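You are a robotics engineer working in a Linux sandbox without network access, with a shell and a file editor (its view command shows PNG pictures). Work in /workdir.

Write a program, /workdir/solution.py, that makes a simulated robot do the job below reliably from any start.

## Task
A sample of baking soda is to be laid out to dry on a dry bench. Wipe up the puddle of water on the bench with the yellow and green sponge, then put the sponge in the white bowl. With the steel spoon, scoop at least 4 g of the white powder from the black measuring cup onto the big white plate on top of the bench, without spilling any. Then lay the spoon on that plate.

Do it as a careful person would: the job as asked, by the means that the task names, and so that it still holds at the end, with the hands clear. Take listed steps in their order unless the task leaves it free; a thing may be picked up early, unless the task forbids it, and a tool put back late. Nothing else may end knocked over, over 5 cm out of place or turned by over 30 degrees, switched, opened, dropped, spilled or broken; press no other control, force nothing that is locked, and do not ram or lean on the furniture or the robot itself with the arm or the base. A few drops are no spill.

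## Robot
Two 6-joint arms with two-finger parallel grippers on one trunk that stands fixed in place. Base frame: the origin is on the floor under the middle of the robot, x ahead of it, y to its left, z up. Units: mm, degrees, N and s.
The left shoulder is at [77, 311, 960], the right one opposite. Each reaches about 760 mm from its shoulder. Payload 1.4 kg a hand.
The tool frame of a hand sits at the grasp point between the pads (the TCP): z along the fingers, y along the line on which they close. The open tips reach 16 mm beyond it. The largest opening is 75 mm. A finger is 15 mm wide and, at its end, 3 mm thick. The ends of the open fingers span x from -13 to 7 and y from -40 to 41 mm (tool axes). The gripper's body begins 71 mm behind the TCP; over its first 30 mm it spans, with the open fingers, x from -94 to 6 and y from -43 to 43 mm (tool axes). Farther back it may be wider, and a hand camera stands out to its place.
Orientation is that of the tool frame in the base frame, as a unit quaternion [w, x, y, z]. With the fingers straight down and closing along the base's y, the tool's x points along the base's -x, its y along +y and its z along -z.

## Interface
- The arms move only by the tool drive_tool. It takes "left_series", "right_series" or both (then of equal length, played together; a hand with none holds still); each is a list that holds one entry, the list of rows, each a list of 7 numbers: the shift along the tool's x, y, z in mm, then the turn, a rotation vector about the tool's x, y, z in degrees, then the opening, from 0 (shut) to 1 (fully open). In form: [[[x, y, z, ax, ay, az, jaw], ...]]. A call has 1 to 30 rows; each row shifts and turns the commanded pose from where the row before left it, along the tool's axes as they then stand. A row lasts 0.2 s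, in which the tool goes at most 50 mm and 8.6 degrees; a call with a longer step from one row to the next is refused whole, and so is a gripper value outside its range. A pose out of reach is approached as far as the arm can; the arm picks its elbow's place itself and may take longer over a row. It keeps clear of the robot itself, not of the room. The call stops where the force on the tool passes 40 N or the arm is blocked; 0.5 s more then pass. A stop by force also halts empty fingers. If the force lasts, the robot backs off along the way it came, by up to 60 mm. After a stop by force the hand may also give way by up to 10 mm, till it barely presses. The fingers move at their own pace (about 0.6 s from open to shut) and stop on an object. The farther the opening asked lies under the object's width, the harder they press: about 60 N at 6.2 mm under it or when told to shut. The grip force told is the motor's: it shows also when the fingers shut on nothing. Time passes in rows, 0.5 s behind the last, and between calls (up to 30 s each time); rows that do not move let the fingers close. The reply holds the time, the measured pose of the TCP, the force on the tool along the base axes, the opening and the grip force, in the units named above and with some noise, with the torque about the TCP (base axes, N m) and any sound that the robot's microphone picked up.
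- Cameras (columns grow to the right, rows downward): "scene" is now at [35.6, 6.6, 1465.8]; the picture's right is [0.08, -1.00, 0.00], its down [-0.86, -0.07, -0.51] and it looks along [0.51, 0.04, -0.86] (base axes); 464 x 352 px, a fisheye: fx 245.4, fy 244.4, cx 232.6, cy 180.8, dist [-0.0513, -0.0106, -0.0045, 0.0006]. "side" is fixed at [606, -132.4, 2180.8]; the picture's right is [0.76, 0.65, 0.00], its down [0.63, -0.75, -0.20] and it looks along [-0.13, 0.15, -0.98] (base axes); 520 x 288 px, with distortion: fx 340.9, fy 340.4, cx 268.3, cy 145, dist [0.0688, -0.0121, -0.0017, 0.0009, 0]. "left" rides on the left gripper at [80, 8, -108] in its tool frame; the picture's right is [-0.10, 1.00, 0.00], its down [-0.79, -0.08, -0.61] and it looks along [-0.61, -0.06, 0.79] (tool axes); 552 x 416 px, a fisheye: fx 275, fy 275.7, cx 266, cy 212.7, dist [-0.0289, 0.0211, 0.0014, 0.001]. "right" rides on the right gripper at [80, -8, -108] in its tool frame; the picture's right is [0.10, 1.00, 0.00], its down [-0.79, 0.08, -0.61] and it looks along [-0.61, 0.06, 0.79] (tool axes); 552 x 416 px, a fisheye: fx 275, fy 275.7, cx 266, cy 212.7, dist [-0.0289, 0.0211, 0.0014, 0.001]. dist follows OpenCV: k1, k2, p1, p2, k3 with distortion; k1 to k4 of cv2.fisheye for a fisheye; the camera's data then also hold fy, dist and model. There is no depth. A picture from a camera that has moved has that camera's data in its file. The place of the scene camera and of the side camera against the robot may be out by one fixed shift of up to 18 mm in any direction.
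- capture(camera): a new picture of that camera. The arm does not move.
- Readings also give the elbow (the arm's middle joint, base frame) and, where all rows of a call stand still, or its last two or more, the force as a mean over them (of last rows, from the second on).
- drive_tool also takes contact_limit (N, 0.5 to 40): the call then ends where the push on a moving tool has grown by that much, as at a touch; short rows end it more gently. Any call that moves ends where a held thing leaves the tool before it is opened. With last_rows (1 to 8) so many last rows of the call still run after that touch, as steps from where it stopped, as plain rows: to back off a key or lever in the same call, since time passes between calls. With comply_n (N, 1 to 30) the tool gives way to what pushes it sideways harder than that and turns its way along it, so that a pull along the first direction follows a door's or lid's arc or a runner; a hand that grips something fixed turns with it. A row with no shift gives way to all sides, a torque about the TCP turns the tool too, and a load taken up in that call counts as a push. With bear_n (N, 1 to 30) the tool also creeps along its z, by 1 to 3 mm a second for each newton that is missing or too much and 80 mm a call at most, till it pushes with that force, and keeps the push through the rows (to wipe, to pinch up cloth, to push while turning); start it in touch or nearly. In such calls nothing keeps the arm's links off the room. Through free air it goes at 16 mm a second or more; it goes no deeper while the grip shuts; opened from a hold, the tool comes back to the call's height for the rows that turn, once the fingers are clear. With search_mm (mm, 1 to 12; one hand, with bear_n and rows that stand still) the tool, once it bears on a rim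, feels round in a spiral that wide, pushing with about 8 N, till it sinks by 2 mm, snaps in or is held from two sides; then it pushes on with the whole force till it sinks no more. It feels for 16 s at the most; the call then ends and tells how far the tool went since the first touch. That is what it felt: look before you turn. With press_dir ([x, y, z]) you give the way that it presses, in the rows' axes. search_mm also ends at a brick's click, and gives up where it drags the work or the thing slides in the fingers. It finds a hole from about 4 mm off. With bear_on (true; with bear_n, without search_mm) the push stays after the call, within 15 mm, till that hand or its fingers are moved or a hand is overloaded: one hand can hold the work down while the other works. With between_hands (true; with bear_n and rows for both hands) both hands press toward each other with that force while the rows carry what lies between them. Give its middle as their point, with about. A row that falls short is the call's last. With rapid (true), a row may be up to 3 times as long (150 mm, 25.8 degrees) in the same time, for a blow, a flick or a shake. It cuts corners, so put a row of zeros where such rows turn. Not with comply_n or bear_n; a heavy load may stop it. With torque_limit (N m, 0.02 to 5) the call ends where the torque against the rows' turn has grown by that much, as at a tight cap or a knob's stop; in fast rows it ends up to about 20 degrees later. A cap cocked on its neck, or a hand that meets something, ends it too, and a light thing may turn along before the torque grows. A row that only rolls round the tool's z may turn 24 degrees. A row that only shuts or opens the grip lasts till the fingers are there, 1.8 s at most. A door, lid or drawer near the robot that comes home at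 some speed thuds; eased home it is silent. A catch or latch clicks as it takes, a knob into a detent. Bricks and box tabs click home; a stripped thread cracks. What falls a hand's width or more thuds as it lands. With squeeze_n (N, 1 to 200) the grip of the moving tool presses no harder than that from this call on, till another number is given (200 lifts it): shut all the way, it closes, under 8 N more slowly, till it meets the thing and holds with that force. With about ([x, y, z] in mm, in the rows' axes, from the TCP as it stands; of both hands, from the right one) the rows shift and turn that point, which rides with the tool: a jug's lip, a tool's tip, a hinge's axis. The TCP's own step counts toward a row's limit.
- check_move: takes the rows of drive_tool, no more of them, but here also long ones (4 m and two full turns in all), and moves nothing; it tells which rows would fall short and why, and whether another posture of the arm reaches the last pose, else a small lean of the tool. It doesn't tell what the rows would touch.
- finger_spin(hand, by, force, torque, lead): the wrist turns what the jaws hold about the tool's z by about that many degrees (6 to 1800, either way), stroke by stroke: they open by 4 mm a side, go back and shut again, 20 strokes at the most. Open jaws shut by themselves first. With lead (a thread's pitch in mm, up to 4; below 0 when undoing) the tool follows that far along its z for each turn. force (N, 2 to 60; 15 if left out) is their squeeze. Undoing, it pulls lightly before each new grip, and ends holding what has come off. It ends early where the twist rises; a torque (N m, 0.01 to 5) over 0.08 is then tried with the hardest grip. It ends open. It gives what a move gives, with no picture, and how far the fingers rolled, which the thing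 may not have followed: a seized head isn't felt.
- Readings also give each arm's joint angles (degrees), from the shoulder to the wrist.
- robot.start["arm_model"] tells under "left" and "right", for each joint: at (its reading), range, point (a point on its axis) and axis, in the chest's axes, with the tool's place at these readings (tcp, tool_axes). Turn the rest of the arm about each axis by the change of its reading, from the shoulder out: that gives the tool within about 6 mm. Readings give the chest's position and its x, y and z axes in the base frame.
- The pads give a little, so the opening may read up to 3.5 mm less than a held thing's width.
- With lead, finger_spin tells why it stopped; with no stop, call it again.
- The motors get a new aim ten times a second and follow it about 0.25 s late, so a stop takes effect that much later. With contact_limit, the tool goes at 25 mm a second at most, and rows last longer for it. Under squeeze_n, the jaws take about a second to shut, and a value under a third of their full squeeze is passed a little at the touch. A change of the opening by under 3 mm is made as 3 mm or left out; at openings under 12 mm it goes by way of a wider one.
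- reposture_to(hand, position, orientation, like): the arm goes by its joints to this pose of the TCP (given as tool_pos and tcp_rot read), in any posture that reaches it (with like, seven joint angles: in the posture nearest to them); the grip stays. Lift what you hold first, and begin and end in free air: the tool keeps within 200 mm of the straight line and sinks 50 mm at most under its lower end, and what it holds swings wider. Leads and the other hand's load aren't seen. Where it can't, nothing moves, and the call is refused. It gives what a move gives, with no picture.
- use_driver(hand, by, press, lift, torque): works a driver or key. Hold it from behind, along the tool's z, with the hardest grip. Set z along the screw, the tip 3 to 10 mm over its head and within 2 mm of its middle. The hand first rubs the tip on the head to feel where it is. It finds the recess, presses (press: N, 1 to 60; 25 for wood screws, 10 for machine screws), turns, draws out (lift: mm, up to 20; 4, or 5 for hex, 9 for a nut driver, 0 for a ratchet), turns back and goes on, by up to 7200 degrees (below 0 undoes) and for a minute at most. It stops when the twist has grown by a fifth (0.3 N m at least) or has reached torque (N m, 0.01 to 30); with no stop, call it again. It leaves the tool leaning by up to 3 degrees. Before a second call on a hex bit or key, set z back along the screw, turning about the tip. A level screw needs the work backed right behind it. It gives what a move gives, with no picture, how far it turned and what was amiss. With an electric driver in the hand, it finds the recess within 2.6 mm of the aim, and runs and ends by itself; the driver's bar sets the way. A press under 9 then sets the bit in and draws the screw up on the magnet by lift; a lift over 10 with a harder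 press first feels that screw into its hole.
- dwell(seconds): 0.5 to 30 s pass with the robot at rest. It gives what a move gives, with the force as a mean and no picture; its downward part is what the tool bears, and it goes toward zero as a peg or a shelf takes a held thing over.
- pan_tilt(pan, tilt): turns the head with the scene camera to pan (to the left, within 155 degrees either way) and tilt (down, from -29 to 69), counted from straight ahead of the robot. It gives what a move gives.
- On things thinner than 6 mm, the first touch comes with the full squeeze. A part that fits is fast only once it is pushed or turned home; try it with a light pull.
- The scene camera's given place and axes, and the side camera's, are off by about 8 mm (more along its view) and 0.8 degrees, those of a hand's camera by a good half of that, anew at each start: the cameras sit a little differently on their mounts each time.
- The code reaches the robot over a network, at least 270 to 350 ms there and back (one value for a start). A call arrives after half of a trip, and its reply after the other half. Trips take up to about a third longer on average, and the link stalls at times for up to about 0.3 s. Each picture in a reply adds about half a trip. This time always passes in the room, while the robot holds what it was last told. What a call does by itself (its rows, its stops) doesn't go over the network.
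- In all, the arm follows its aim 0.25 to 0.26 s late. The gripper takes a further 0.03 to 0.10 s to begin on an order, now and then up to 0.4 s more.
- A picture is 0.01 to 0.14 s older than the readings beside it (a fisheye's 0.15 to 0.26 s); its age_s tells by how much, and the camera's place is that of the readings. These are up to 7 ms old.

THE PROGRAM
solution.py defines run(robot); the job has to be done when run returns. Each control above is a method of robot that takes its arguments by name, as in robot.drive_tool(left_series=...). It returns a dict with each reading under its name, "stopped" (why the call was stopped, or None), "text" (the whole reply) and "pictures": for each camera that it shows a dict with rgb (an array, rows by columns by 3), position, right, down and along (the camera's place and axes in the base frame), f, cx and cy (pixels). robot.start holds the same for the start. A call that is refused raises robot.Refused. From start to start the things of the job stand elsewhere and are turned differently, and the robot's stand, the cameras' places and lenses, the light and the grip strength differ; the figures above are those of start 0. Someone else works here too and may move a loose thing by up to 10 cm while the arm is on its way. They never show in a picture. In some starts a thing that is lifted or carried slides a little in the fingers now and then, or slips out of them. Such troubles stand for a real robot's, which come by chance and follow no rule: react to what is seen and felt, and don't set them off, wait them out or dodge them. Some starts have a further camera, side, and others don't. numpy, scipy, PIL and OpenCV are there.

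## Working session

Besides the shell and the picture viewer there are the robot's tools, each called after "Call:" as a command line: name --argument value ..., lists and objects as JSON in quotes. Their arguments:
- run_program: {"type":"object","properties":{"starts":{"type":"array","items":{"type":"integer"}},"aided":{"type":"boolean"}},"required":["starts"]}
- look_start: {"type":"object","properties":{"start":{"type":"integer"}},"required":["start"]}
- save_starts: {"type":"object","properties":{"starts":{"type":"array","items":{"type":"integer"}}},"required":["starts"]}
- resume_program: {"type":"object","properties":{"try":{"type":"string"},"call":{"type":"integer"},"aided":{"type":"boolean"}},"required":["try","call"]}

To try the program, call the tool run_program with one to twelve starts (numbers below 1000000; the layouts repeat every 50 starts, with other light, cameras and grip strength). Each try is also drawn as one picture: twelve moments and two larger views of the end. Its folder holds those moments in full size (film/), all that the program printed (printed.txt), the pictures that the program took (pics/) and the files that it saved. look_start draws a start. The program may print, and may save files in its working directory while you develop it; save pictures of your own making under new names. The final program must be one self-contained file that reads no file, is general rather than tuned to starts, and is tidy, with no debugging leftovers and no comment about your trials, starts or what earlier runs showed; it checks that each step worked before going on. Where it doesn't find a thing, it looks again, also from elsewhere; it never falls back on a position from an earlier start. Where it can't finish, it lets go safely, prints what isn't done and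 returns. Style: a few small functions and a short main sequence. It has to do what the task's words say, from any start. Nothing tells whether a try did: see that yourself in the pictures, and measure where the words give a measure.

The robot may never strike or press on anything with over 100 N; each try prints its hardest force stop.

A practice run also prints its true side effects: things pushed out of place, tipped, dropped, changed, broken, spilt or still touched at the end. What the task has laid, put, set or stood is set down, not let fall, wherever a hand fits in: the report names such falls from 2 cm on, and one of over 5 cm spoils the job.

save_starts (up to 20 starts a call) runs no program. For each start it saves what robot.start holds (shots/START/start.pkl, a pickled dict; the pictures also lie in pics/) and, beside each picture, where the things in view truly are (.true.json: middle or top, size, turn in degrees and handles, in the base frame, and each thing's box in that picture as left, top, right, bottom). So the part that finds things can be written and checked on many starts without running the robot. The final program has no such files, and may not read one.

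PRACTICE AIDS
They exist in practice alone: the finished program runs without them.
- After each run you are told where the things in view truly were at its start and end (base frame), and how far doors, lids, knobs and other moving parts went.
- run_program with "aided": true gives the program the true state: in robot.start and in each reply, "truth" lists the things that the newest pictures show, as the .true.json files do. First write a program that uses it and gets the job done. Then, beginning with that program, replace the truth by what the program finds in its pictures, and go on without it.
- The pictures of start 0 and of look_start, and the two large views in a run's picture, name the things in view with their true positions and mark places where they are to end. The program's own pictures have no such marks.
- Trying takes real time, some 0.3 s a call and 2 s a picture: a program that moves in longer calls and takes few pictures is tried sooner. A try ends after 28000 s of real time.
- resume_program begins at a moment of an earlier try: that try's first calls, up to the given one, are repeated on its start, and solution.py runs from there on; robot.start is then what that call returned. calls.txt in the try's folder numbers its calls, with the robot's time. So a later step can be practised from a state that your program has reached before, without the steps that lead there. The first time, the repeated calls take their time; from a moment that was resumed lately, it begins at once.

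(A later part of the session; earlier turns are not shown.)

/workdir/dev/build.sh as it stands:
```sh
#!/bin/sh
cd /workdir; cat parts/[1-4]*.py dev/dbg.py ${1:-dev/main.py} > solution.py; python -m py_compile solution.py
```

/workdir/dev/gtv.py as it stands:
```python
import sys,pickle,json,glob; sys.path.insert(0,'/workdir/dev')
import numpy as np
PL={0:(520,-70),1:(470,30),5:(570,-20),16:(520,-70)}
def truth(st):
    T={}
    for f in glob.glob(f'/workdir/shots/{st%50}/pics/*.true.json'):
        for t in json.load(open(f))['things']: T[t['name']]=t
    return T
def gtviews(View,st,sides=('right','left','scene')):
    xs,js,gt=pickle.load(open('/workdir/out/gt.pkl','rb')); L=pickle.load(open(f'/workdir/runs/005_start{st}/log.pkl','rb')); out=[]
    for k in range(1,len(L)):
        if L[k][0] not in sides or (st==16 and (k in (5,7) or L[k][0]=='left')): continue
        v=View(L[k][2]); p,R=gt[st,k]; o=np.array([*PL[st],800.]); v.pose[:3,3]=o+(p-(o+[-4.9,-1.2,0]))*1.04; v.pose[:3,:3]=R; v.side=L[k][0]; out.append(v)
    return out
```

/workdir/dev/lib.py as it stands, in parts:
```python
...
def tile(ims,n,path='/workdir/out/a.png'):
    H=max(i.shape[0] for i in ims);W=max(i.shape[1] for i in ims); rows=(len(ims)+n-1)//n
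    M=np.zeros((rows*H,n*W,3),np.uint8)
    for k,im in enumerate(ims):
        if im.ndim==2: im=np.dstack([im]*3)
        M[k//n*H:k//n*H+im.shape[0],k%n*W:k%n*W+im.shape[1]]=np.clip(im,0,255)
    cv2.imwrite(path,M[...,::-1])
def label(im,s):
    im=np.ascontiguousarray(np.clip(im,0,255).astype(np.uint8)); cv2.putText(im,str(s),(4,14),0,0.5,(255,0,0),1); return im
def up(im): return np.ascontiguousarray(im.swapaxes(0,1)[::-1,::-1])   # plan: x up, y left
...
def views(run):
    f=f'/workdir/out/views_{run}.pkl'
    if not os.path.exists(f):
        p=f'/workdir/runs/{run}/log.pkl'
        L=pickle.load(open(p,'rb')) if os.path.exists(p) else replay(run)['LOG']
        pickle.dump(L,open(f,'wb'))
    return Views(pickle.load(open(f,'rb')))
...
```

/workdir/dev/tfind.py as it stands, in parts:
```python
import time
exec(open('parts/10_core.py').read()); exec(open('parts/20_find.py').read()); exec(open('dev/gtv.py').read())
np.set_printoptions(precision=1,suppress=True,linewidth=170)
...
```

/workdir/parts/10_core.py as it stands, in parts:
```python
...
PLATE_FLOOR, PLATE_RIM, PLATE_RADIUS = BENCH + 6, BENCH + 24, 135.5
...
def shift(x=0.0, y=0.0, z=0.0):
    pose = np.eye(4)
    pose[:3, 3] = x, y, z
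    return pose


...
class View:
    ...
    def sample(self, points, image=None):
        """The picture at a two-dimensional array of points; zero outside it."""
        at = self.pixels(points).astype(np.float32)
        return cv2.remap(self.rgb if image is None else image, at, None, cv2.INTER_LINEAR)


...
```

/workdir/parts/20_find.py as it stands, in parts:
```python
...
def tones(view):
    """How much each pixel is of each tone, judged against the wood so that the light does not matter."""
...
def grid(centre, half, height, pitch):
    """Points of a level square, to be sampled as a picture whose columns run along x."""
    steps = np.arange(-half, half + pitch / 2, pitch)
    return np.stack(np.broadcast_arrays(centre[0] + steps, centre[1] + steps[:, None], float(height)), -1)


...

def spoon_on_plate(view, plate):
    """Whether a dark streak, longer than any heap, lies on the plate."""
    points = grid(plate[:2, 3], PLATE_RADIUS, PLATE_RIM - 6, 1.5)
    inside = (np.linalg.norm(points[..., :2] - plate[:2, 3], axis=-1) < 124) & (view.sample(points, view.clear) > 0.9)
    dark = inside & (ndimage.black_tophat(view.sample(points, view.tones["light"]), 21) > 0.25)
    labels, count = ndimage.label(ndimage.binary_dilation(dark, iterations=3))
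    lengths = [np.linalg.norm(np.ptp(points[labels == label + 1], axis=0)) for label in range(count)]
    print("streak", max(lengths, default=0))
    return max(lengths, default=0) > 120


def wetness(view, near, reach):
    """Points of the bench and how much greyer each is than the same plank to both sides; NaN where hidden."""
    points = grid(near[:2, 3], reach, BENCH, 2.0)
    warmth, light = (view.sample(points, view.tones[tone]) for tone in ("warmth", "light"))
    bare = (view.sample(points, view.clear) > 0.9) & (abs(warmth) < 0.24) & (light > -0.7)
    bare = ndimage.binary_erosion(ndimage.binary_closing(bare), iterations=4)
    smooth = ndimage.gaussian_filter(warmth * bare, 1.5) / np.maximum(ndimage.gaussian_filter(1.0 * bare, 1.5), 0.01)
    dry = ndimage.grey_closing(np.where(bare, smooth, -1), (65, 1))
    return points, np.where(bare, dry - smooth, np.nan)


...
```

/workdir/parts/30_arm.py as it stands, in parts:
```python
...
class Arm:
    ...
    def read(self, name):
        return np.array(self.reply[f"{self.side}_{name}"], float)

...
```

```bash
cd /workdir && for f in dev/main.py dev/x2.py dev/dbg.py dev/lib.py dev/sim.py dev/vs.py dev/heaps.py; do echo "#### $f"; cat $f; done
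```

```text
#### dev/main.py
run=recorded(run)
import builtins as _b
_LOGF=[]
def print(*a):
    if ROB.robot is None: return _b.print(*a)
    with open('log.txt','a') as f: _b.print(*a,file=f)
    if str(a[0])[:1].isupper() or 'again' in str(a[0]): _b.print(*a)
_follow=Arm.follow
def _f(s,poses,speed=34.0):
    import traceback
    try: return _follow(s,poses,speed)
    finally:
        if VERB:
            p=s.pose(); print(f"[{ROB.n}] {s.reply['time_s']:.0f}s",'/'.join(f.name for f in traceback.extract_stack()[:-1] if f.name in dir(Job) and f.name!='with_tool')[-40:],s.side[0],p[:3,3].round(),'miss',(p[:3,3]-poses[-1][:3,3]).round(),'F',s.read('force').round(),'gap',s.read('finger_gap'),s.reply['stopped'] or '')
Arm.follow=_f
_fit=fit_outline; _search=search; _L={}
def fit_outline(*a,**k):
    r=_fit(*a,**k); _L['fit']=r; _L['best']=max(_L.get('best',0),r[1]); return r
def search(*a,**k):
    r=_search(*a,**k); _L['search']=r; return r
_find=find
def find(view,thing,near,*a):
    r=_find(view,thing,near,*a); print('   find',thing,'view',len(LOG)-1,ph(_L['fit'][0]),round(float(_L['search'][0]),2),round(float(_L['fit'][1]),2),'OK' if r is not None else 'NONE'); return r
_sih=spoon_in_hand
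def spoon_in_hand(*a):
    _L['best']=0; r=_sih(*a); print('   inhand view',len(LOG)-1,round(float(_L['best']),2)); return r
#### dev/x2.py
exec(open('/workdir/dev/main.py').read())
def _run(robot):
    job = Job(robot); left, right = job.arms
    right.look(); job.survey([*THINGS])
    for thing in ("plate", "cup"): job.locate(right, thing)
    job.with_tool(right, "spoon", [job.spoon_powder, job.lay_spoon])
run=recorded(_run)
#### dev/dbg.py


# ---- development only
import pickle as _pk, time as _tm
np.set_printoptions(precision=1, suppress=True, linewidth=170)
LOG=[]
_look=Arm.look
def _look2(self,**k):
    t=_tm.process_time(); v=_look(self,**k)
    LOG.append(dict(side=self.side,rgb=v.rgb.astype(np.uint8),pose=v.pose,tool=self.pose(),seen=v.seen,t=self.reply['time_s'],focus=v.focus,centre=v.centre,radii=v.radii,gap=self.read('finger_gap'),held=self.held,load=self.load,hide=k.get('hide_load',True)))
    if VLOOK or v.seen is None:
        if v.seen is None: print('  look',len(LOG)-1,self.side,'no seams')
        else:
            g=v.pose[:3,3]-v.seen[:3,3]; print('  look',len(LOG)-1,self.side,'res',np.array([(g[0]+self.errors[7]+PLANK/2)%PLANK-PLANK/2,g[2]]),step_between(v.pose,v.seen)[3:],'err',self.errors,self.tips is not None,round(_tm.process_time()-t,1))
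    return v
Arm.look=_look2
VERB=True; VLOOK=False
def dump(): _pk.dump(LOG,open('log.pkl','wb'))
def show(a,msg=''):
    p=a.pose(); print(msg,'t',a.reply['time_s'],'pos',p[:3,3],'lag',a.read_pose()[:3,3]-a.aim[:3,3],step_between(a.aim,a.read_pose())[3:],'F',a.read('force'),'gap',a.read('finger_gap'),a.read('gripper_force'),a.reply['stopped'])
def tru(robot,name):
    for t in (robot.start.get('truth') or []):
        if name in t['name']: return t
def go(a,p,msg='',**k):
    a.follow([p],**k); print(msg,'miss',a.pose()[:3,3]-p[:3,3],step_between(p,a.pose())[3:],a.reply['stopped'] or '')
def ph(p): return np.r_[p[:3,3],heading_of(p[:3,0])] if p is not None else None
import os as _os, json as _js
class Rec:
    """Logs calls; replays the first calls of an earlier try when /workdir/resume.json exists."""
    def __init__(s,robot,old=None,n=0):
        s.robot=robot; s.Refused=getattr(robot,'Refused',Exception); s.old=[]; s.n=0
        if old is None and _os.path.exists('/workdir/resume.json'):
            old,n=_js.load(open('/workdir/resume.json'))
        if old:
            s.old=_pk.load(open(f'/workdir/runs/{old}/calls.pkl','rb'))[:n+1]
        s.log=[s.old[0] if s.old else ('start',{},s.pack(robot.start))]; s.start=s.unpack(s.log[0][2])
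    def pack(s,r):
        r=dict(r); r['pictures']={c:{**p,'rgb':cv2.imencode('.png',p['rgb'])[1]} for c,p in r.get('pictures',{}).items()}; return r
    def unpack(s,r):
        r=dict(r); r['pictures']={c:{**p,'rgb':cv2.imdecode(p['rgb'],1)} for c,p in r['pictures'].items()}; return r
    def __getattr__(s,name):
        def call(**k):
            s.n+=1
            if s.n<len(s.old):
                assert s.old[s.n][0]==name,(s.n,name,s.old[s.n][0]); s.log.append(s.old[s.n]); return s.unpack(s.old[s.n][2])
            if s.robot is None: raise EOFError(f'end of record at call {s.n}')
            r=getattr(s.robot,name)(**k); s.log.append((name,k,s.pack(r))); return r
        return call
    def save(s): _pk.dump(s.log,open('calls.pkl','wb'))
def recorded(f):
    def run(robot):
        global ROB
        ROB=robot if isinstance(robot,Rec) else Rec(robot)
        try: f(ROB)
        finally:
            if ROB.robot is not None: ROB.save()
    return run
#### dev/lib.py
import sys,pickle,json,glob,os; sys.path.insert(0,'/workdir/dev')
for f in sorted(glob.glob('/workdir/parts/[0-4]*.py')): exec(compile(open(f).read(),f,'exec'))
from gtv import truth
np.set_printoptions(precision=1,suppress=True,linewidth=170)
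def start(i): return pickle.load(open(f'/workdir/shots/{i}/start.pkl','rb'))
def tile(ims,n,path='/workdir/out/a.png'):
    H=max(i.shape[0] for i in ims);W=max(i.shape[1] for i in ims); rows=(len(ims)+n-1)//n
    M=np.zeros((rows*H,n*W,3),np.uint8)
    for k,im in enumerate(ims):
        if im.ndim==2: im=np.dstack([im]*3)
        M[k//n*H:k//n*H+im.shape[0],k%n*W:k%n*W+im.shape[1]]=np.clip(im,0,255)
    cv2.imwrite(path,M[...,::-1])
def label(im,s):
    im=np.ascontiguousarray(np.clip(im,0,255).astype(np.uint8)); cv2.putText(im,str(s),(4,14),0,0.5,(255,0,0),1); return im
def up(im): return np.ascontiguousarray(im.swapaxes(0,1)[::-1,::-1])   # plan: x up, y left
class Fake:
    def __init__(s,i): s.start=start(i)
def layout(i):
    T=truth(i); o={}
    t=T.get('spoon'); o['spoon']=None if t is None else shift(*t['centre'][:2],800)@turn(z=t['yaw'])@shift(63)
    t=T.get('measuring cup'); o['cup']=None if t is None else shift(*t['centre'][:2],800)@turn(z=t['yaw'])@shift(-29.5)
    for k,n in (('plate','dinner plate'),('bowl','used cereal bowl'),('sponge','sponge')):
        t=T.get(n); o[k]=None if t is None else shift(*t['centre'][:2],800)@turn(z=t.get('yaw',0) or 0)
    return o
def replay(run,quiet=True):
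    """Re-runs a try's own program on its record; gives its namespace (LOG holds the views)."""
    import io,contextlib
    ns={}; exec(compile(open(f'/workdir/runs/{run}/solution.py').read(),f'/workdir/runs/{run}/solution.py','exec'),ns)
    with contextlib.redirect_stdout(io.StringIO() if quiet else sys.stdout):
        try: ns['run'](ns['Rec'](None,run,10**6))
        except Exception as e: print('replay ended:',repr(e),file=sys.stderr)
    return ns
def views(run):
    f=f'/workdir/out/views_{run}.pkl'
    if not os.path.exists(f):
        p=f'/workdir/runs/{run}/log.pkl'
        L=pickle.load(open(p,'rb')) if os.path.exists(p) else replay(run)['LOG']
        pickle.dump(L,open(f,'wb'))
    return Views(pickle.load(open(f,'rb')))
class Views:
    def __init__(s,L): s.L=L
    def __len__(s): return len(s.L)
    def __getitem__(s,k):
        d=s.L[k]
        v=View(dict(rgb=d['rgb'],position=d['pose'][:3,3],right=d['pose'][:3,0],down=d['pose'][:3,1],along=d['pose'][:3,2],f=d['focus'][0],fy=d['focus'][1],cx=d['centre'][0],cy=d['centre'][1],dist=[0,0,0,0]))
        v.radii=d['radii']; v.tool=d['tool']; v.gap=d['gap']; v.side=d['side']; v.t=d['t']; v.seen=d['seen']
        if v.tool is not None: v.hide_fingers(v.tool,v.gap)
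        v.held=d.get('held')
        if d.get('load') and d['hide']: v.hide(apply(v.tool@v.held,BULKS[d['load']]))
        return v
def draw(v,pts,sc=2,im=None,col=(255,0,0)):
    if im is None: im=cv2.resize(v.rgb.astype(np.uint8),None,fx=sc,fy=sc,interpolation=cv2.INTER_CUBIC)
    for p in v.pixels(pts).reshape(-1,2): cv2.circle(im,tuple(((p+.5)*sc-.5).round().astype(int).tolist()),1,col,-1)
    return im
#### dev/sim.py
exec(open('/workdir/dev/lib.py').read())
import time,io,contextlib,traceback
class Sim:
    def __init__(s,i,o):
        s.start=start(i); s.o=o; s.k={n:Arm(Fake(i),n) for n in ('left','right')}; s.aim={n:a.read_pose() for n,a in s.k.items()}
        s.r=dict(s.start); s.t=0; s.calls=0; s.worst={}; s.job=None; s.others=[(n,np.array(t['centre'][:2]),min(t['size'][:2])/2+8,t['foot_top_z'][1]) for n,t in truth(i).items() if 'size' in t and n not in('sponge','used cereal bowl','spoon','measuring cup','dinner plate') and t['foot_top_z'][1]>830]; s.short=0; s.phase=''
    def pan_tilt(s,**k): return s.r
    def drive_tool(s,**k):
        side='left' if 'left_series' in k else 'right'; rows=k[side+'_series'][0]; a=s.k[side]; assert 1<=len(rows)<=30; s.calls+=1
        arm=s.job.arms[side=='right']
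        for r in rows:
            assert np.linalg.norm(r[:3])<=50 and np.linalg.norm(r[3:6])<=8.6,r
            s.aim[side]=p=s.aim[side]@shift(*r[:3])@turn(*r[3:6]); s.t+=.2
        s.t+=1
        s.r=dict(s.r); s.r['stopped']=None; s.r['time_s']=s.t
        s.r[side+'_finger_gap']=rows[-1][6]*75 or (47 if side=='left' else 8)
        return s.r
def follow_hook(sim):
    old=Arm.drive
    def drive(arm,aims,**k):
        old(arm,aims,**k)
        sim.r[arm.side+'_tool_pos']=arm.aim[:3,3]; sim.r[arm.side+'_tcp_rot']=np.roll(Rotation.from_matrix(arm.aim[:3,:3]).as_quat(),1)
        j=arm.solve(arm.aim,0)
        if j is None: raise RuntimeError('sim: end pose unreachable')
        sim.r[arm.side+'_joint angles']=np.insert(j,2,0)
        ph=[f.name for f in traceback.extract_stack() if f.name in('pick_up','wipe','put_in_bowl','sight_spoon','spoon_powder','lay_spoon','park','locate','approach','look_at')]
        inner=ph[-1] if ph[-1] in('approach','look_at') else ''; ph=[p for p in ph if p not in('approach','look_at')][-1]
        J=Job.__new__(Job); J.places=sim.o
        def note(k,c):
            if c<sim.worst.get(k,99): sim.worst[k]=c
        for p in aims:
            pts=apply(p,HAND); c=J.clearance(pts,None if inner else {'put_in_bowl':'bowl','lay_spoon':'plate'}.get(ph)); note(ph+inner[:1],min(c,pts[:,2].min()-800+10))
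            if ph=='put_in_bowl':
                b=sim.o['bowl']; r=np.linalg.norm(pts[:,:2]-b[:2,3],axis=1); W=np.array([[74,867],[71,850],[63,832],[50,816]]); W=np.vstack([np.linspace(u,v,8) for u,v in zip(W,W[1:])])
                note('bowlwall',np.linalg.norm(np.c_[r,pts[:,2]][:,None]-W,axis=-1).min())
            if arm.load:
                ld=apply(p@arm.held,BULKS[arm.load])
                if inner or ph in('pick_up','sight_spoon','locate'): note('held '+ph+inner[:1],min(J.clearance(ld),ld[:,2].min()-800+16))
                pts=np.vstack([pts,ld])
            for nm,cx,rad,top in sim.others:
                note(nm,np.hypot(np.maximum(np.linalg.norm(pts[:,:2]-cx,axis=1)-rad,0),np.maximum(pts[:,2]-top,0)).min()-15)
            if arm.load=='spoon' and ph=='spoon_powder' and inner:
                sp=p@arm.held; note('roll',25-abs(np.degrees(np.arcsin(sp[2,1]))))
    return old,drive
Arm.FRICTION=np.zeros(6)
class V0:
    tones={'green':0}
    def sample(s,*a): return np.ones(1)
def trial(i,o,pud):
    global find,find_puddle,spoon_in_hand,powder_grams,spoon_on_plate
    powder_grams=lambda *a: 9; spoon_on_plate=lambda *a: True
    sim=Sim(i,o); old,Arm.drive=follow_hook(sim)
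    Arm.look=lambda s,**k: V0()
    find=lambda v,t,n,r=0: o[t]; find_puddle=lambda *a: pud; spoon_in_hand=lambda v,t,h: h
    def survey(job,things,pan=0):
        sim.job=job
        for a in job.arms:
            if not a.load: job.park(a)
        job.places.update(o); job.places['puddle']=shift(*pud.mean(0))
    Job.survey=survey; Job.is_dry=lambda s,v: True
    t=time.time(); buf=io.StringIO()
    try:
        with contextlib.redirect_stdout(buf): run(sim)
        res='ok'
    except Exception as e: res=repr(e)+' '+str([f.name for f in traceback.extract_tb(e.__traceback__)][2:])
    Arm.drive=old
    msg=[l for l in buf.getvalue().splitlines() if 'not' in l.lower() or 'again' in l]
    return res,msg,{k:round(v) for k,v in sim.worst.items() if v<10},round(sim.t),round(time.time()-t,1)
fp=find_puddle
def puddle(i,o):
    p=fp(View(start(i)['pictures']['scene']),shift(400),450)
    c=p.mean(0) if p is not None and len(p)>500 else np.array([o['plate'][0,3]-140,o['plate'][1,3]+215,800])
    return c+block((-33,33),(-43,43),(0,0))
if __name__=='__main__':
    for i in eval(sys.argv[1]):
        o=layout(i); pud=puddle(i,o); print(i,pud.mean(0)[:2].round(),*trial(i,o,pud),flush=True)
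#### dev/vs.py
exec(open('/workdir/dev/lib.py').read())
# vs.py run ncols scale k,k,k [x0,y0,x1,y1]
V=views(sys.argv[1]); sc=float(sys.argv[3]); x0,y0,x1,y1=eval(sys.argv[5]) if len(sys.argv)>5 else (0,0,552,416)
tile([label(cv2.resize(V.L[k]['rgb'][y0:y1,x0:x1],None,fx=sc,fy=sc,interpolation=cv2.INTER_CUBIC if sc>1 else cv2.INTER_AREA),k) for k in eval('['+sys.argv[4]+']')],int(sys.argv[2]))
#### dev/heaps.py
exec(open('/workdir/dev/lib.py').read())
import re
ims=[];ims2=[]
for run in sorted(os.path.basename(r) for a in sys.argv[1:] for r in glob.glob('/workdir/runs/'+a+'*')):
    V=views(run); log=open(f'/workdir/runs/{run}/log.txt').read()
    m=re.findall(r'lay_spoon/approach.*\n\s+find plate view (\d+) \[\s*(\S+)\s+(\S+)',log)
    if not m: print(run,'none'); continue
    k=int(m[-1][0]); P=shift(float(m[-1][1]),float(m[-1][2]),800); v=V[k]
    held=re.findall(r'spoon_powder/approach.*\n\s+find plate view (\d+)',log)
    v.hide(apply(v.tool@np.linalg.inv(hand(-80,0,19,0,30)),THINGS['spoon'][0]*[1.1,1.35,1]))
    A=powder_area(v,P); im=v.sample(grid(P[:2,3],75,PLATE_FLOOR+4,.5)); im[A^ndimage.binary_erosion(A)]=(255,0,0)
    ims.append(label(cv2.resize(up(im),(240,240)),f'{run[-7:]} {A.sum()/4:.0f}')); ims2.append(cv2.resize(V.L[int(held[-1])]['rgb'][:120,215:335],(240,240),interpolation=cv2.INTER_CUBIC))
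n=6; out=[]
for i in range(0,len(ims),n): pad=[np.zeros((240,240,3))]*(n-len(ims[i:i+n])); out+=ims[i:i+n]+pad+ims2[i:i+n]+pad
tile(out,n)
```

```bash
cd /workdir && ls runs | tail -30 && ls runs/022*57* && tail -12 runs/022*57*/log.txt; ls dev
```

```text
006_start1
006_start5
007_start1
007_start5
008_start1
009_start1
010_start1
011_start1
012_start1
013_start0
014_start50
014_start52
014_start57
014_start65
015_start50
016_start50
017_start1
018_start1
019_start50
020_start50
021_start50
022_start52
022_start57
022_start65
022_start73
022_start89
022_start94
023_start65
024_start52
025_start57
calls.pkl
calls.txt
film
film.png
log.txt
pics
printed.txt
solution.py
[23] 50s spoon_powder r [ 470. -345.  933.] miss [-0.  0.  0.] F [-1.  0.  0.] gap 8.0 
[26] 68s spoon_powder r [ 471. -350.  885.] miss [-0. -1. -1.] F [-10.   7.  -0.] gap 7.9 
[28] 76s spoon_powder/approach r [ 530. -131.  885.] miss [-1.  0. -1.] F [1. 0. 2.] gap 8.0 
   find plate view 8 [528.1 -18.9 800.    0.5] 0.91 1.0 OK
[31] 91s spoon_powder r [533. -30. 925.] miss [-2. -0. -7.] F [-7. -8. -3.] gap 7.9 
  look 9 right no seams
[34] 100s spoon_powder r [ 527. -131.  887.] miss [ 0. -0.  1.] F [10. -1. -2.] gap 7.9 
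[36] 103s lay_spoon/approach r [514. -80. 899.] miss [ 1. -1.  5.] F [-0. -0.  1.] gap 7.9 
   find plate view 11 [528.8 -18.7 800.    0. ] 0.93 1.0 OK
[38] 107s lay_spoon r [514. -78. 841.] miss [0. 1. 4.] F [-11.  -2.   1.] gap 7.9 
[41] 112s lay_spoon/let_go r [514. -77. 906.] miss [-0.  1.  0.] F [-1. -0. -2.] gap 25.9 
[43] 120s lay_spoon/look_at r [503. -35. 967.] miss [ 1. -0.  9.] F [-6. -4. -2.] gap 74.5 
base.py
build.sh
cam.py
carve.py
clear.py
cupv.py
dbg.py
e1.py
e2.py
e3.py
e4.py
e5.py
gtv.py
heaps.py
kin.py
lib.py
loc.py
lsheet.py
main.py
mont.py
plan0.py
seam.py
sheet.py
sim.py
study.py
study2.py
study3.py
study4.py
study5.py
study6.py
summ.py
t1.py
t2.py
t3.py
t4.py
t5.py
t6.py
t7.py
t8.py
tfind.py
vs.py
x1.py
x2.py
```

```bash
cd /workdir && python - <<'E'
import re
p='parts/20_find.py'; s=open(p).read()
a=s.index('def spoon_on_plate'); b=s.index('def wetness')
s=s[:a]+'''def spoon_on_plate(view, plate):
    """Whether a straight dark streak, longer than any heap or shadow, lies on the plate."""
    points = grid(plate[:2, 3], PLATE_RADIUS, PLATE_RIM - 6, 1.5)
    inside = (np.linalg.norm(points[..., :2] - plate[:2, 3], axis=-1) < 130) & (view.sample(points, view.clear) > 0.9)
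    dark = inside & (ndimage.black_tophat(view.sample(points, view.tones["light"]), 21) > 0.25)
    return cv2.HoughLinesP(dark.astype(np.uint8), 1, np.pi / 180, 50, minLineLength=66, maxLineGap=4) is not None


'''+s[b:]
open(p,'w').write(s)
E
cat > dev/t9.py <<'E'
exec(open('/workdir/dev/lib.py').read())
import re
ims=[]
for run in sorted(os.path.basename(r) for a in sys.argv[1:] for r in glob.glob('/workdir/runs/'+a+'*')):
    V=views(run); log=open(f'/workdir/runs/{run}/log.txt').read()
    m=re.findall(r'find plate view (\d+) \[\s*(\S+)\s+(\S+).*OK',log)
    P=shift(float(m[-1][1]),float(m[-1][2]),800)
    for k in (int(m[0][0]),len(V)-1):
        view=V[k]; plate=P
        points = grid(plate[:2, 3], PLATE_RADIUS, PLATE_RIM - 6, 1.5)
        inside = (np.linalg.norm(points[..., :2] - plate[:2, 3], axis=-1) < 130) & (view.sample(points, view.clear) > 0.9)
        dark = inside & (ndimage.black_tophat(view.sample(points, view.tones["light"]), 21) > 0.25)
        im=view.sample(points); im2=im.copy(); im2[dark]=(255,0,0)
        ims+=[label(up(im),f'{run[-7:]} {spoon_on_plate(view,P)}'),up(im2)]
tile(ims,8)
E
python dev/t9.py 022 020
```

```text
(no output)
```

View /workdir/out/a.png

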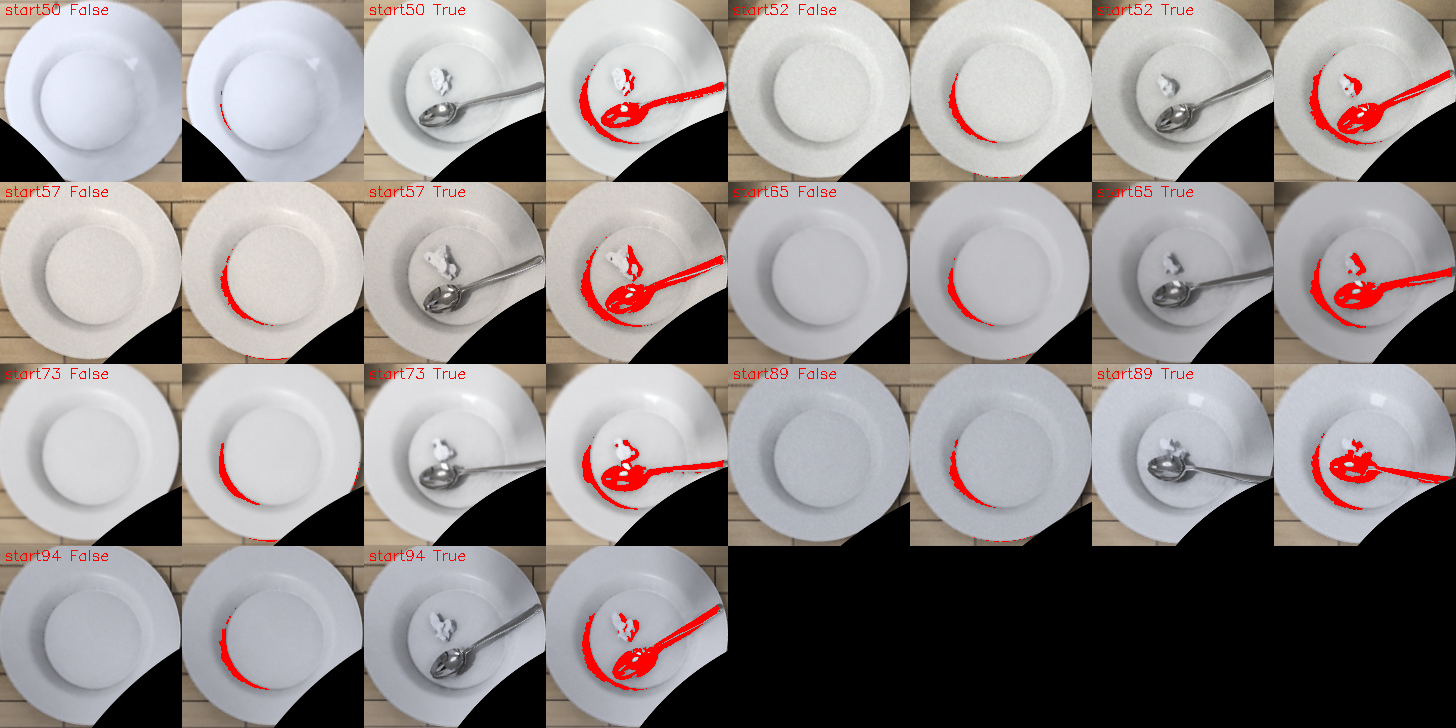

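```bash
cd /workdir && ls resume.json 2>/dev/null; dev/build.sh && echo built
```

```text
built
```

Call:
run_program --starts '[103,111]'

```text
start 103: the program ran to its end; ended at 206 s after 76 calls; force stops 0; side effects: none; picture: runs/026_start103/film.png
truly, at the start (base frame, mm): sponge middle [489.0, 198.0, 816.0]; used cereal bowl middle [670.0, 180.0, 834.0], turned -90.0 degrees; spoon middle [309.0, -199.0, 809.0], turned 94.0 degrees; measuring cup middle [448.0, -260.0, 828.0], turned -167.0 degrees; dinner plate middle [520.0, -20.0, 812.0], turned -90.0 degrees; cutlery basket middle [446.0, 796.0, 833.0], turned 0.0 degrees
truly, at the end (base frame, mm): sponge middle [677.0, 178.0, 842.0]; used cereal bowl middle [670.0, 180.0, 834.0], turned -90.0 degrees; spoon middle [499.0, -64.0, 823.0], turned 111.0 degrees; measuring cup middle [448.0, -260.0, 828.0], turned -167.0 degrees; dinner plate middle [520.0, -20.0, 812.0], turned -90.0 degrees; used mug middle [400.0, -668.0, 847.0], turned -90.0 degrees; right bench drawer middle [490.0, -463.0, 674.0], slid to 0.0 (shut 0.0, open 420.0)
truly, parts that move: right bench drawer slides from 0 (shut) to 420 (open) mm: 0 at the start, 0 to 0 on the way, 0 at the end; left bench drawer slides from 0 (shut) to 420 (open) mm: 0 at the start, 0 to 0 on the way, 0 at the end; spray bottle trigger turns from 0 (shut) to 20 (open) degrees: -0 at the start, -0 to -0 on the way, -0 at the end; kitchen scale tare button slides from 0 (shut) to 2 (open) mm: -0 at the start, -0 to -0 on the way, -0 at the end
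About 14 g of powder are on the plate.

start 111: the program ran to its end; ended at 197 s after 73 calls; force stops 0; side effects: none; picture: runs/026_start111/film.png
truly, at the start (base frame, mm): sponge middle [567.0, 197.0, 816.0]; used cereal bowl middle [720.0, 180.0, 834.0], turned -90.0 degrees; spoon middle [382.0, -205.0, 809.0], turned 98.0 degrees; measuring cup middle [527.0, -249.0, 828.0], turned -4.0 degrees; dinner plate middle [570.0, -20.0, 812.0], turned -90.0 degrees
truly, at the end (base frame, mm): sponge middle [732.0, 183.0, 844.0]; used cereal bowl middle [720.0, 180.0, 834.0], turned -90.0 degrees; spoon middle [539.0, -63.0, 823.0], turned 96.0 degrees; measuring cup middle [527.0, -249.0, 828.0], turned -4.0 degrees; dinner plate middle [570.0, -20.0, 812.0], turned -90.0 degrees; used mug middle [450.0, -668.0, 847.0], turned -90.0 degrees; right bench drawer middle [540.0, -463.0, 674.0], slid to 0.0 (shut 0.0, open 420.0)
truly, parts that move: right bench drawer slides from 0 (shut) to 420 (open) mm: 0 at the start, 0 to 0 on the way, 0 at the end; left bench drawer slides from 0 (shut) to 420 (open) mm: 0 at the start, 0 to 0 on the way, 0 at the end; spray bottle trigger turns from 0 (shut) to 20 (open) degrees: -0 at the start, -0 to -0 on the way, -0 at the end; kitchen scale tare button slides from 0 (shut) to 2 (open) mm: -0 at the start, -0 to -0 on the way, -0 at the end
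About 16 g of powder are on the plate.
```

View /workdir/runs/026_start103/film.png

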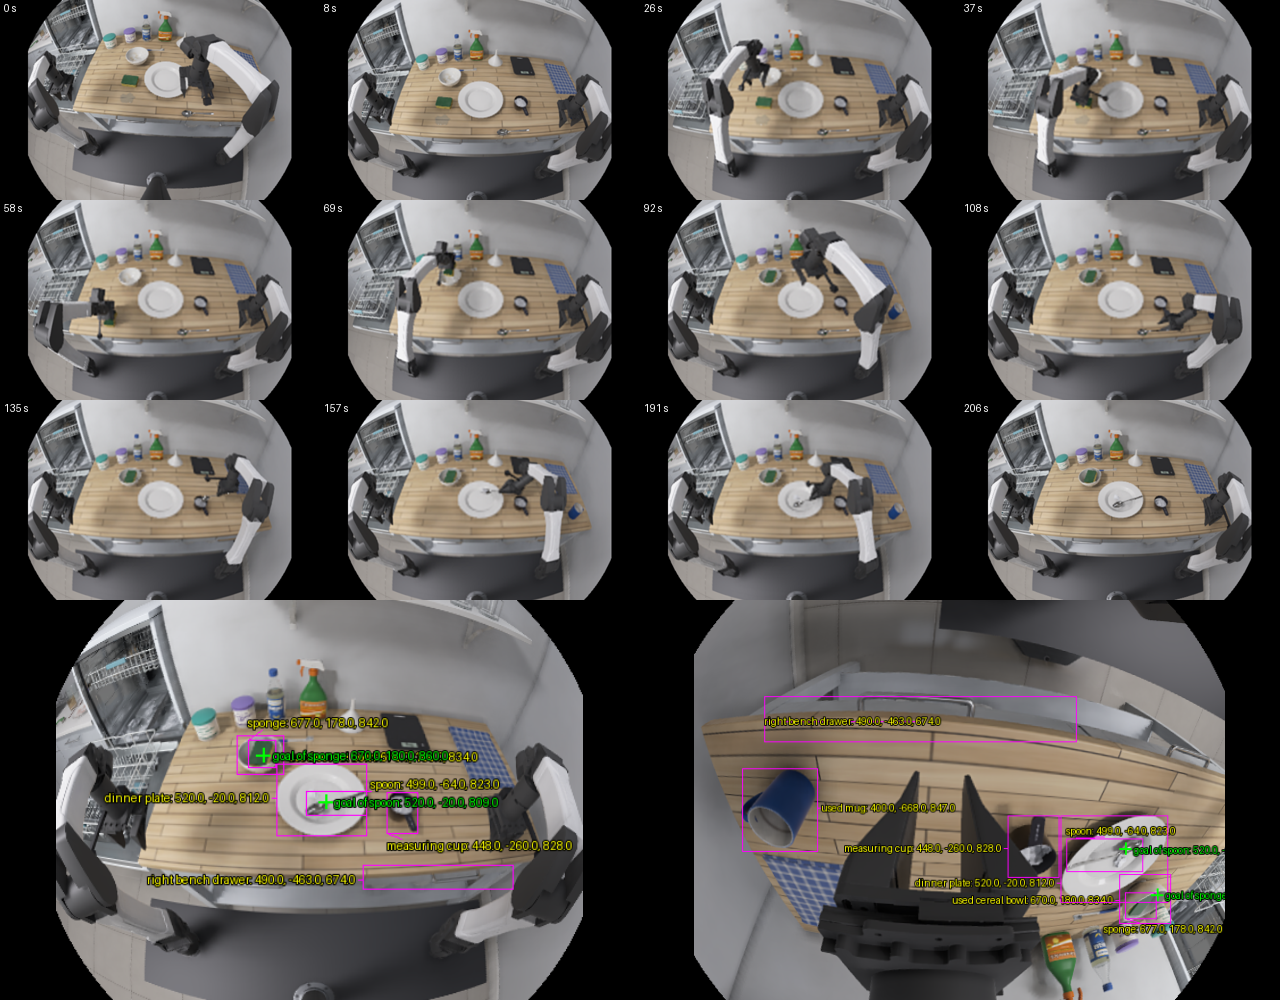

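```bash
cd /workdir && cat runs/026_start103/log.txt; ls runs/026_start103/film
```

```text
[3] 3s survey/park l [ 249.  426. 1000.] miss [-1. -0.  0.] F [2. 2. 2.] gap 75.1 
[4] 6s survey/park r [ 250. -425. 1001.] miss [-0.  1.  1.] F [ 4. -0.  2.] gap 75.1 
[7] 14s locate/look_at l [ 463.   46. 1043.] miss [-1.  1. -2.] F [ 7. -4.  4.] gap 75.1 
   find plate view 2 [563.   11.4 800.   -0.6] 0.84 1.0 OK
[9] 17s locate/look_at l [617. 205. 945.] miss [-1. -1.  0.] F [-6.  1.  0.] gap 75.1 
   find bowl view 3 [705.1 232.7 800.   -0.8] 0.63 0.81 OK
[11] 20s locate/look_at l [413. 210. 957.] miss [-0. -1. -3.] F [ 0. -0. -0.] gap 75.1 
[13] 23s pick_up/locate/look_at l [499. 213. 962.] miss [ 2. -1.  1.] F [-10.   2.  -5.] gap 75.1 
   find sponge view 5 [488.1 198.4 800.   84.3] 0.89 1.0 OK
[16] 31s pick_up/approach l [486. 198. 875.] miss [-2. -0.  1.] F [ 4. -0.  2.] gap 75.1 
   find sponge view 6 [487.5 193.7 800.   84. ] 0.82 0.91 OK
[18] 34s pick_up l [488. 193. 827.] miss [ 0. -0.  1.] F [-1.  1.  1.] gap 75.1 
[21] 41s pick_up l [487. 193. 871.] miss [-0. -0. -3.] F [ 1. -2. -1.] gap 44.6 
[22] 46s wipe l [372. 271. 845.] miss [-1.  0. -1.] F [ 0. -0.  2.] gap 44.6 
[24] 58s wipe l [376. 268. 824.] miss [ 3. -3.  3.] F [ 3. -1.  0.] gap 44.6 
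[25] 60s wipe l [372. 272. 850.] miss [-2.  1. -1.] F [-1. -0. -3.] gap 44.6 
[26] 63s wipe/look_at l [413. 379. 932.] miss [0. 1. 0.] F [-4. -1. -0.] gap 44.6 
dry? 0.0 [0.  1.2 2.4 2.7]
[28] 67s put_in_bowl/approach l [703. 232. 931.] miss [-2. -0. -1.] F [-17.   3.  -2.] gap 44.6 
   find bowl view 8 [682.3 173.6 800.    1.2] 0.62 0.77 OK
[30] 69s put_in_bowl/approach l [681. 176. 923.] miss [-1.  2. -5.] F [10. -2.  0.] gap 44.6 
   find bowl view 9 [676.2 175.7 800.   -0.1] 0.55 0.83 OK
[32] 74s put_in_bowl l [675. 176. 855.] miss [-1.  0.  2.] F [-10.   2.   1.] gap 44.6 
[34] 79s put_in_bowl/let_go l [673. 176. 919.] miss [-1. -0. -5.] F [-10.   2.  -3.] gap 69.7 
[35] 80s put_in_bowl/look_at l [617. 190. 935.] miss [-1.  2. -2.] F [-12.   2.  -3.] gap 69.7 
green 0.9665011
[37] 85s park l [250. 424. 999.] miss [-0. -2. -1.] F [5. 0. 2.] gap 69.7 
[38] 89s locate/look_at r [ 473.  -44. 1037.] miss [-1. -1.  0.] F [-7. -5. -4.] gap 75.1 
   find plate view 11 [527.7 -21.7 800.   -0.4] 0.84 1.0 OK
[40] 92s locate/look_at r [ 456.  -66. 1044.] miss [ 2. -1. -1.] F [-0. -0. -1.] gap 75.1 
   find plate view 12 [526.3 -25.4 800.   -1.1] 0.84 1.0 OK
[42] 95s locate/look_at r [ 488. -231.  964.] miss [ 1. -1.  3.] F [-5.  1. -0.] gap 75.1 
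   find cup view 13 [ 475.8 -261.   800.  -167.6] 0.68 1.0 OK
[44] 98s pick_up/locate/look_at r [336. -99. 959.] miss [-1.  1. -1.] F [4. 3. 1.] gap 75.1 
   find spoon view 14 [ 303.9 -140.7  800.    94.4] 0.73 0.99 OK
[47] 108s pick_up/approach r [ 309. -222.  867.] miss [-1. -2. -0.] F [ 2. -1.  0.] gap 33.8 
   find spoon view 15 [ 307.  -145.   800.    94.1] 0.57 0.92 OK
[49] 113s pick_up r [ 313. -226.  819.] miss [ 0. -1. -0.] F [0. 1. 2.] gap 33.8 
[52] 119s pick_up r [ 313. -225.  867.] miss [ 1. -0.  0.] F [ 0. -1. -3.] gap 8.1 
[53] 121s spoon_powder/sight_spoon r [ 408. -268.  903.] miss [ 1. -0. -0.] F [-6.  3. -0.] gap 8.1 
   inhand view 16 0.94
held [ 1.8 -0.5 -3.4  0.1  2.2  0.2]
[55] 126s spoon_powder/approach r [ 470. -322.  902.] miss [-0. -2. -1.] F [-5.  2. -1.] gap 8.1 
   find cup view 17 [ 477.1 -263.1  800.  -167.5] 0.68 0.98 OK
[60] 151s spoon_powder r [ 469. -352.  884.] miss [ 0.  1. -1.] F [-4.  2. -1.] gap 8.1 
[61] 157s spoon_powder/approach r [ 525. -137.  887.] miss [ 0. -1.  2.] F [-6.  0. -0.] gap 7.9 
   find plate view 18 [521.7 -24.8 800.    0.2] 0.88 1.0 OK
[64] 173s spoon_powder r [525. -34. 930.] miss [-3.  0. -2.] F [-3. -3.  0.] gap 7.9 
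[66] 181s spoon_powder r [ 520. -136.  883.] miss [ 0. -1. -2.] F [10.  0. -1.] gap 7.9 
[67] 183s spoon_powder/approach r [ 474. -116.  899.] miss [1. 0. 1.] F [-11.  -1.  -1.] gap 7.9 
   find plate view 19 [520.5 -25.  800.   -0.1] 0.88 1.0 OK
About 14 g of powder are on the plate.
[69] 187s lay_spoon/approach r [507. -85. 899.] miss [2. 0. 3.] F [-10.  -2.  -1.] gap 7.9 
   find plate view 20 [522.  -25.5 800.    0. ] 0.92 1.0 OK
[71] 191s lay_spoon r [506. -86. 839.] miss [-0. -1.  2.] F [ 1. -1.  2.] gap 7.9 
[73] 195s lay_spoon/let_go r [505. -87. 902.] miss [ 0. -1. -0.] F [ 0.  0. -2.] gap 25.9 
[74] 200s lay_spoon/look_at r [487. -46. 986.] miss [ 1.  0. -0.] F [5. 2. 0.] gap 25.9 
[76] 206s park r [ 248. -426. 1001.] miss [-2. -0.  1.] F [ 5. -2.  3.] gap 25.9 
00_0s.png
01_8s.png
02_26s.png
03_37s.png
04_58s.png
05_69s.png
06_92s.png
07_108s.png
08_135s.png
09_157s.png
10_191s.png
11_206s.png
```

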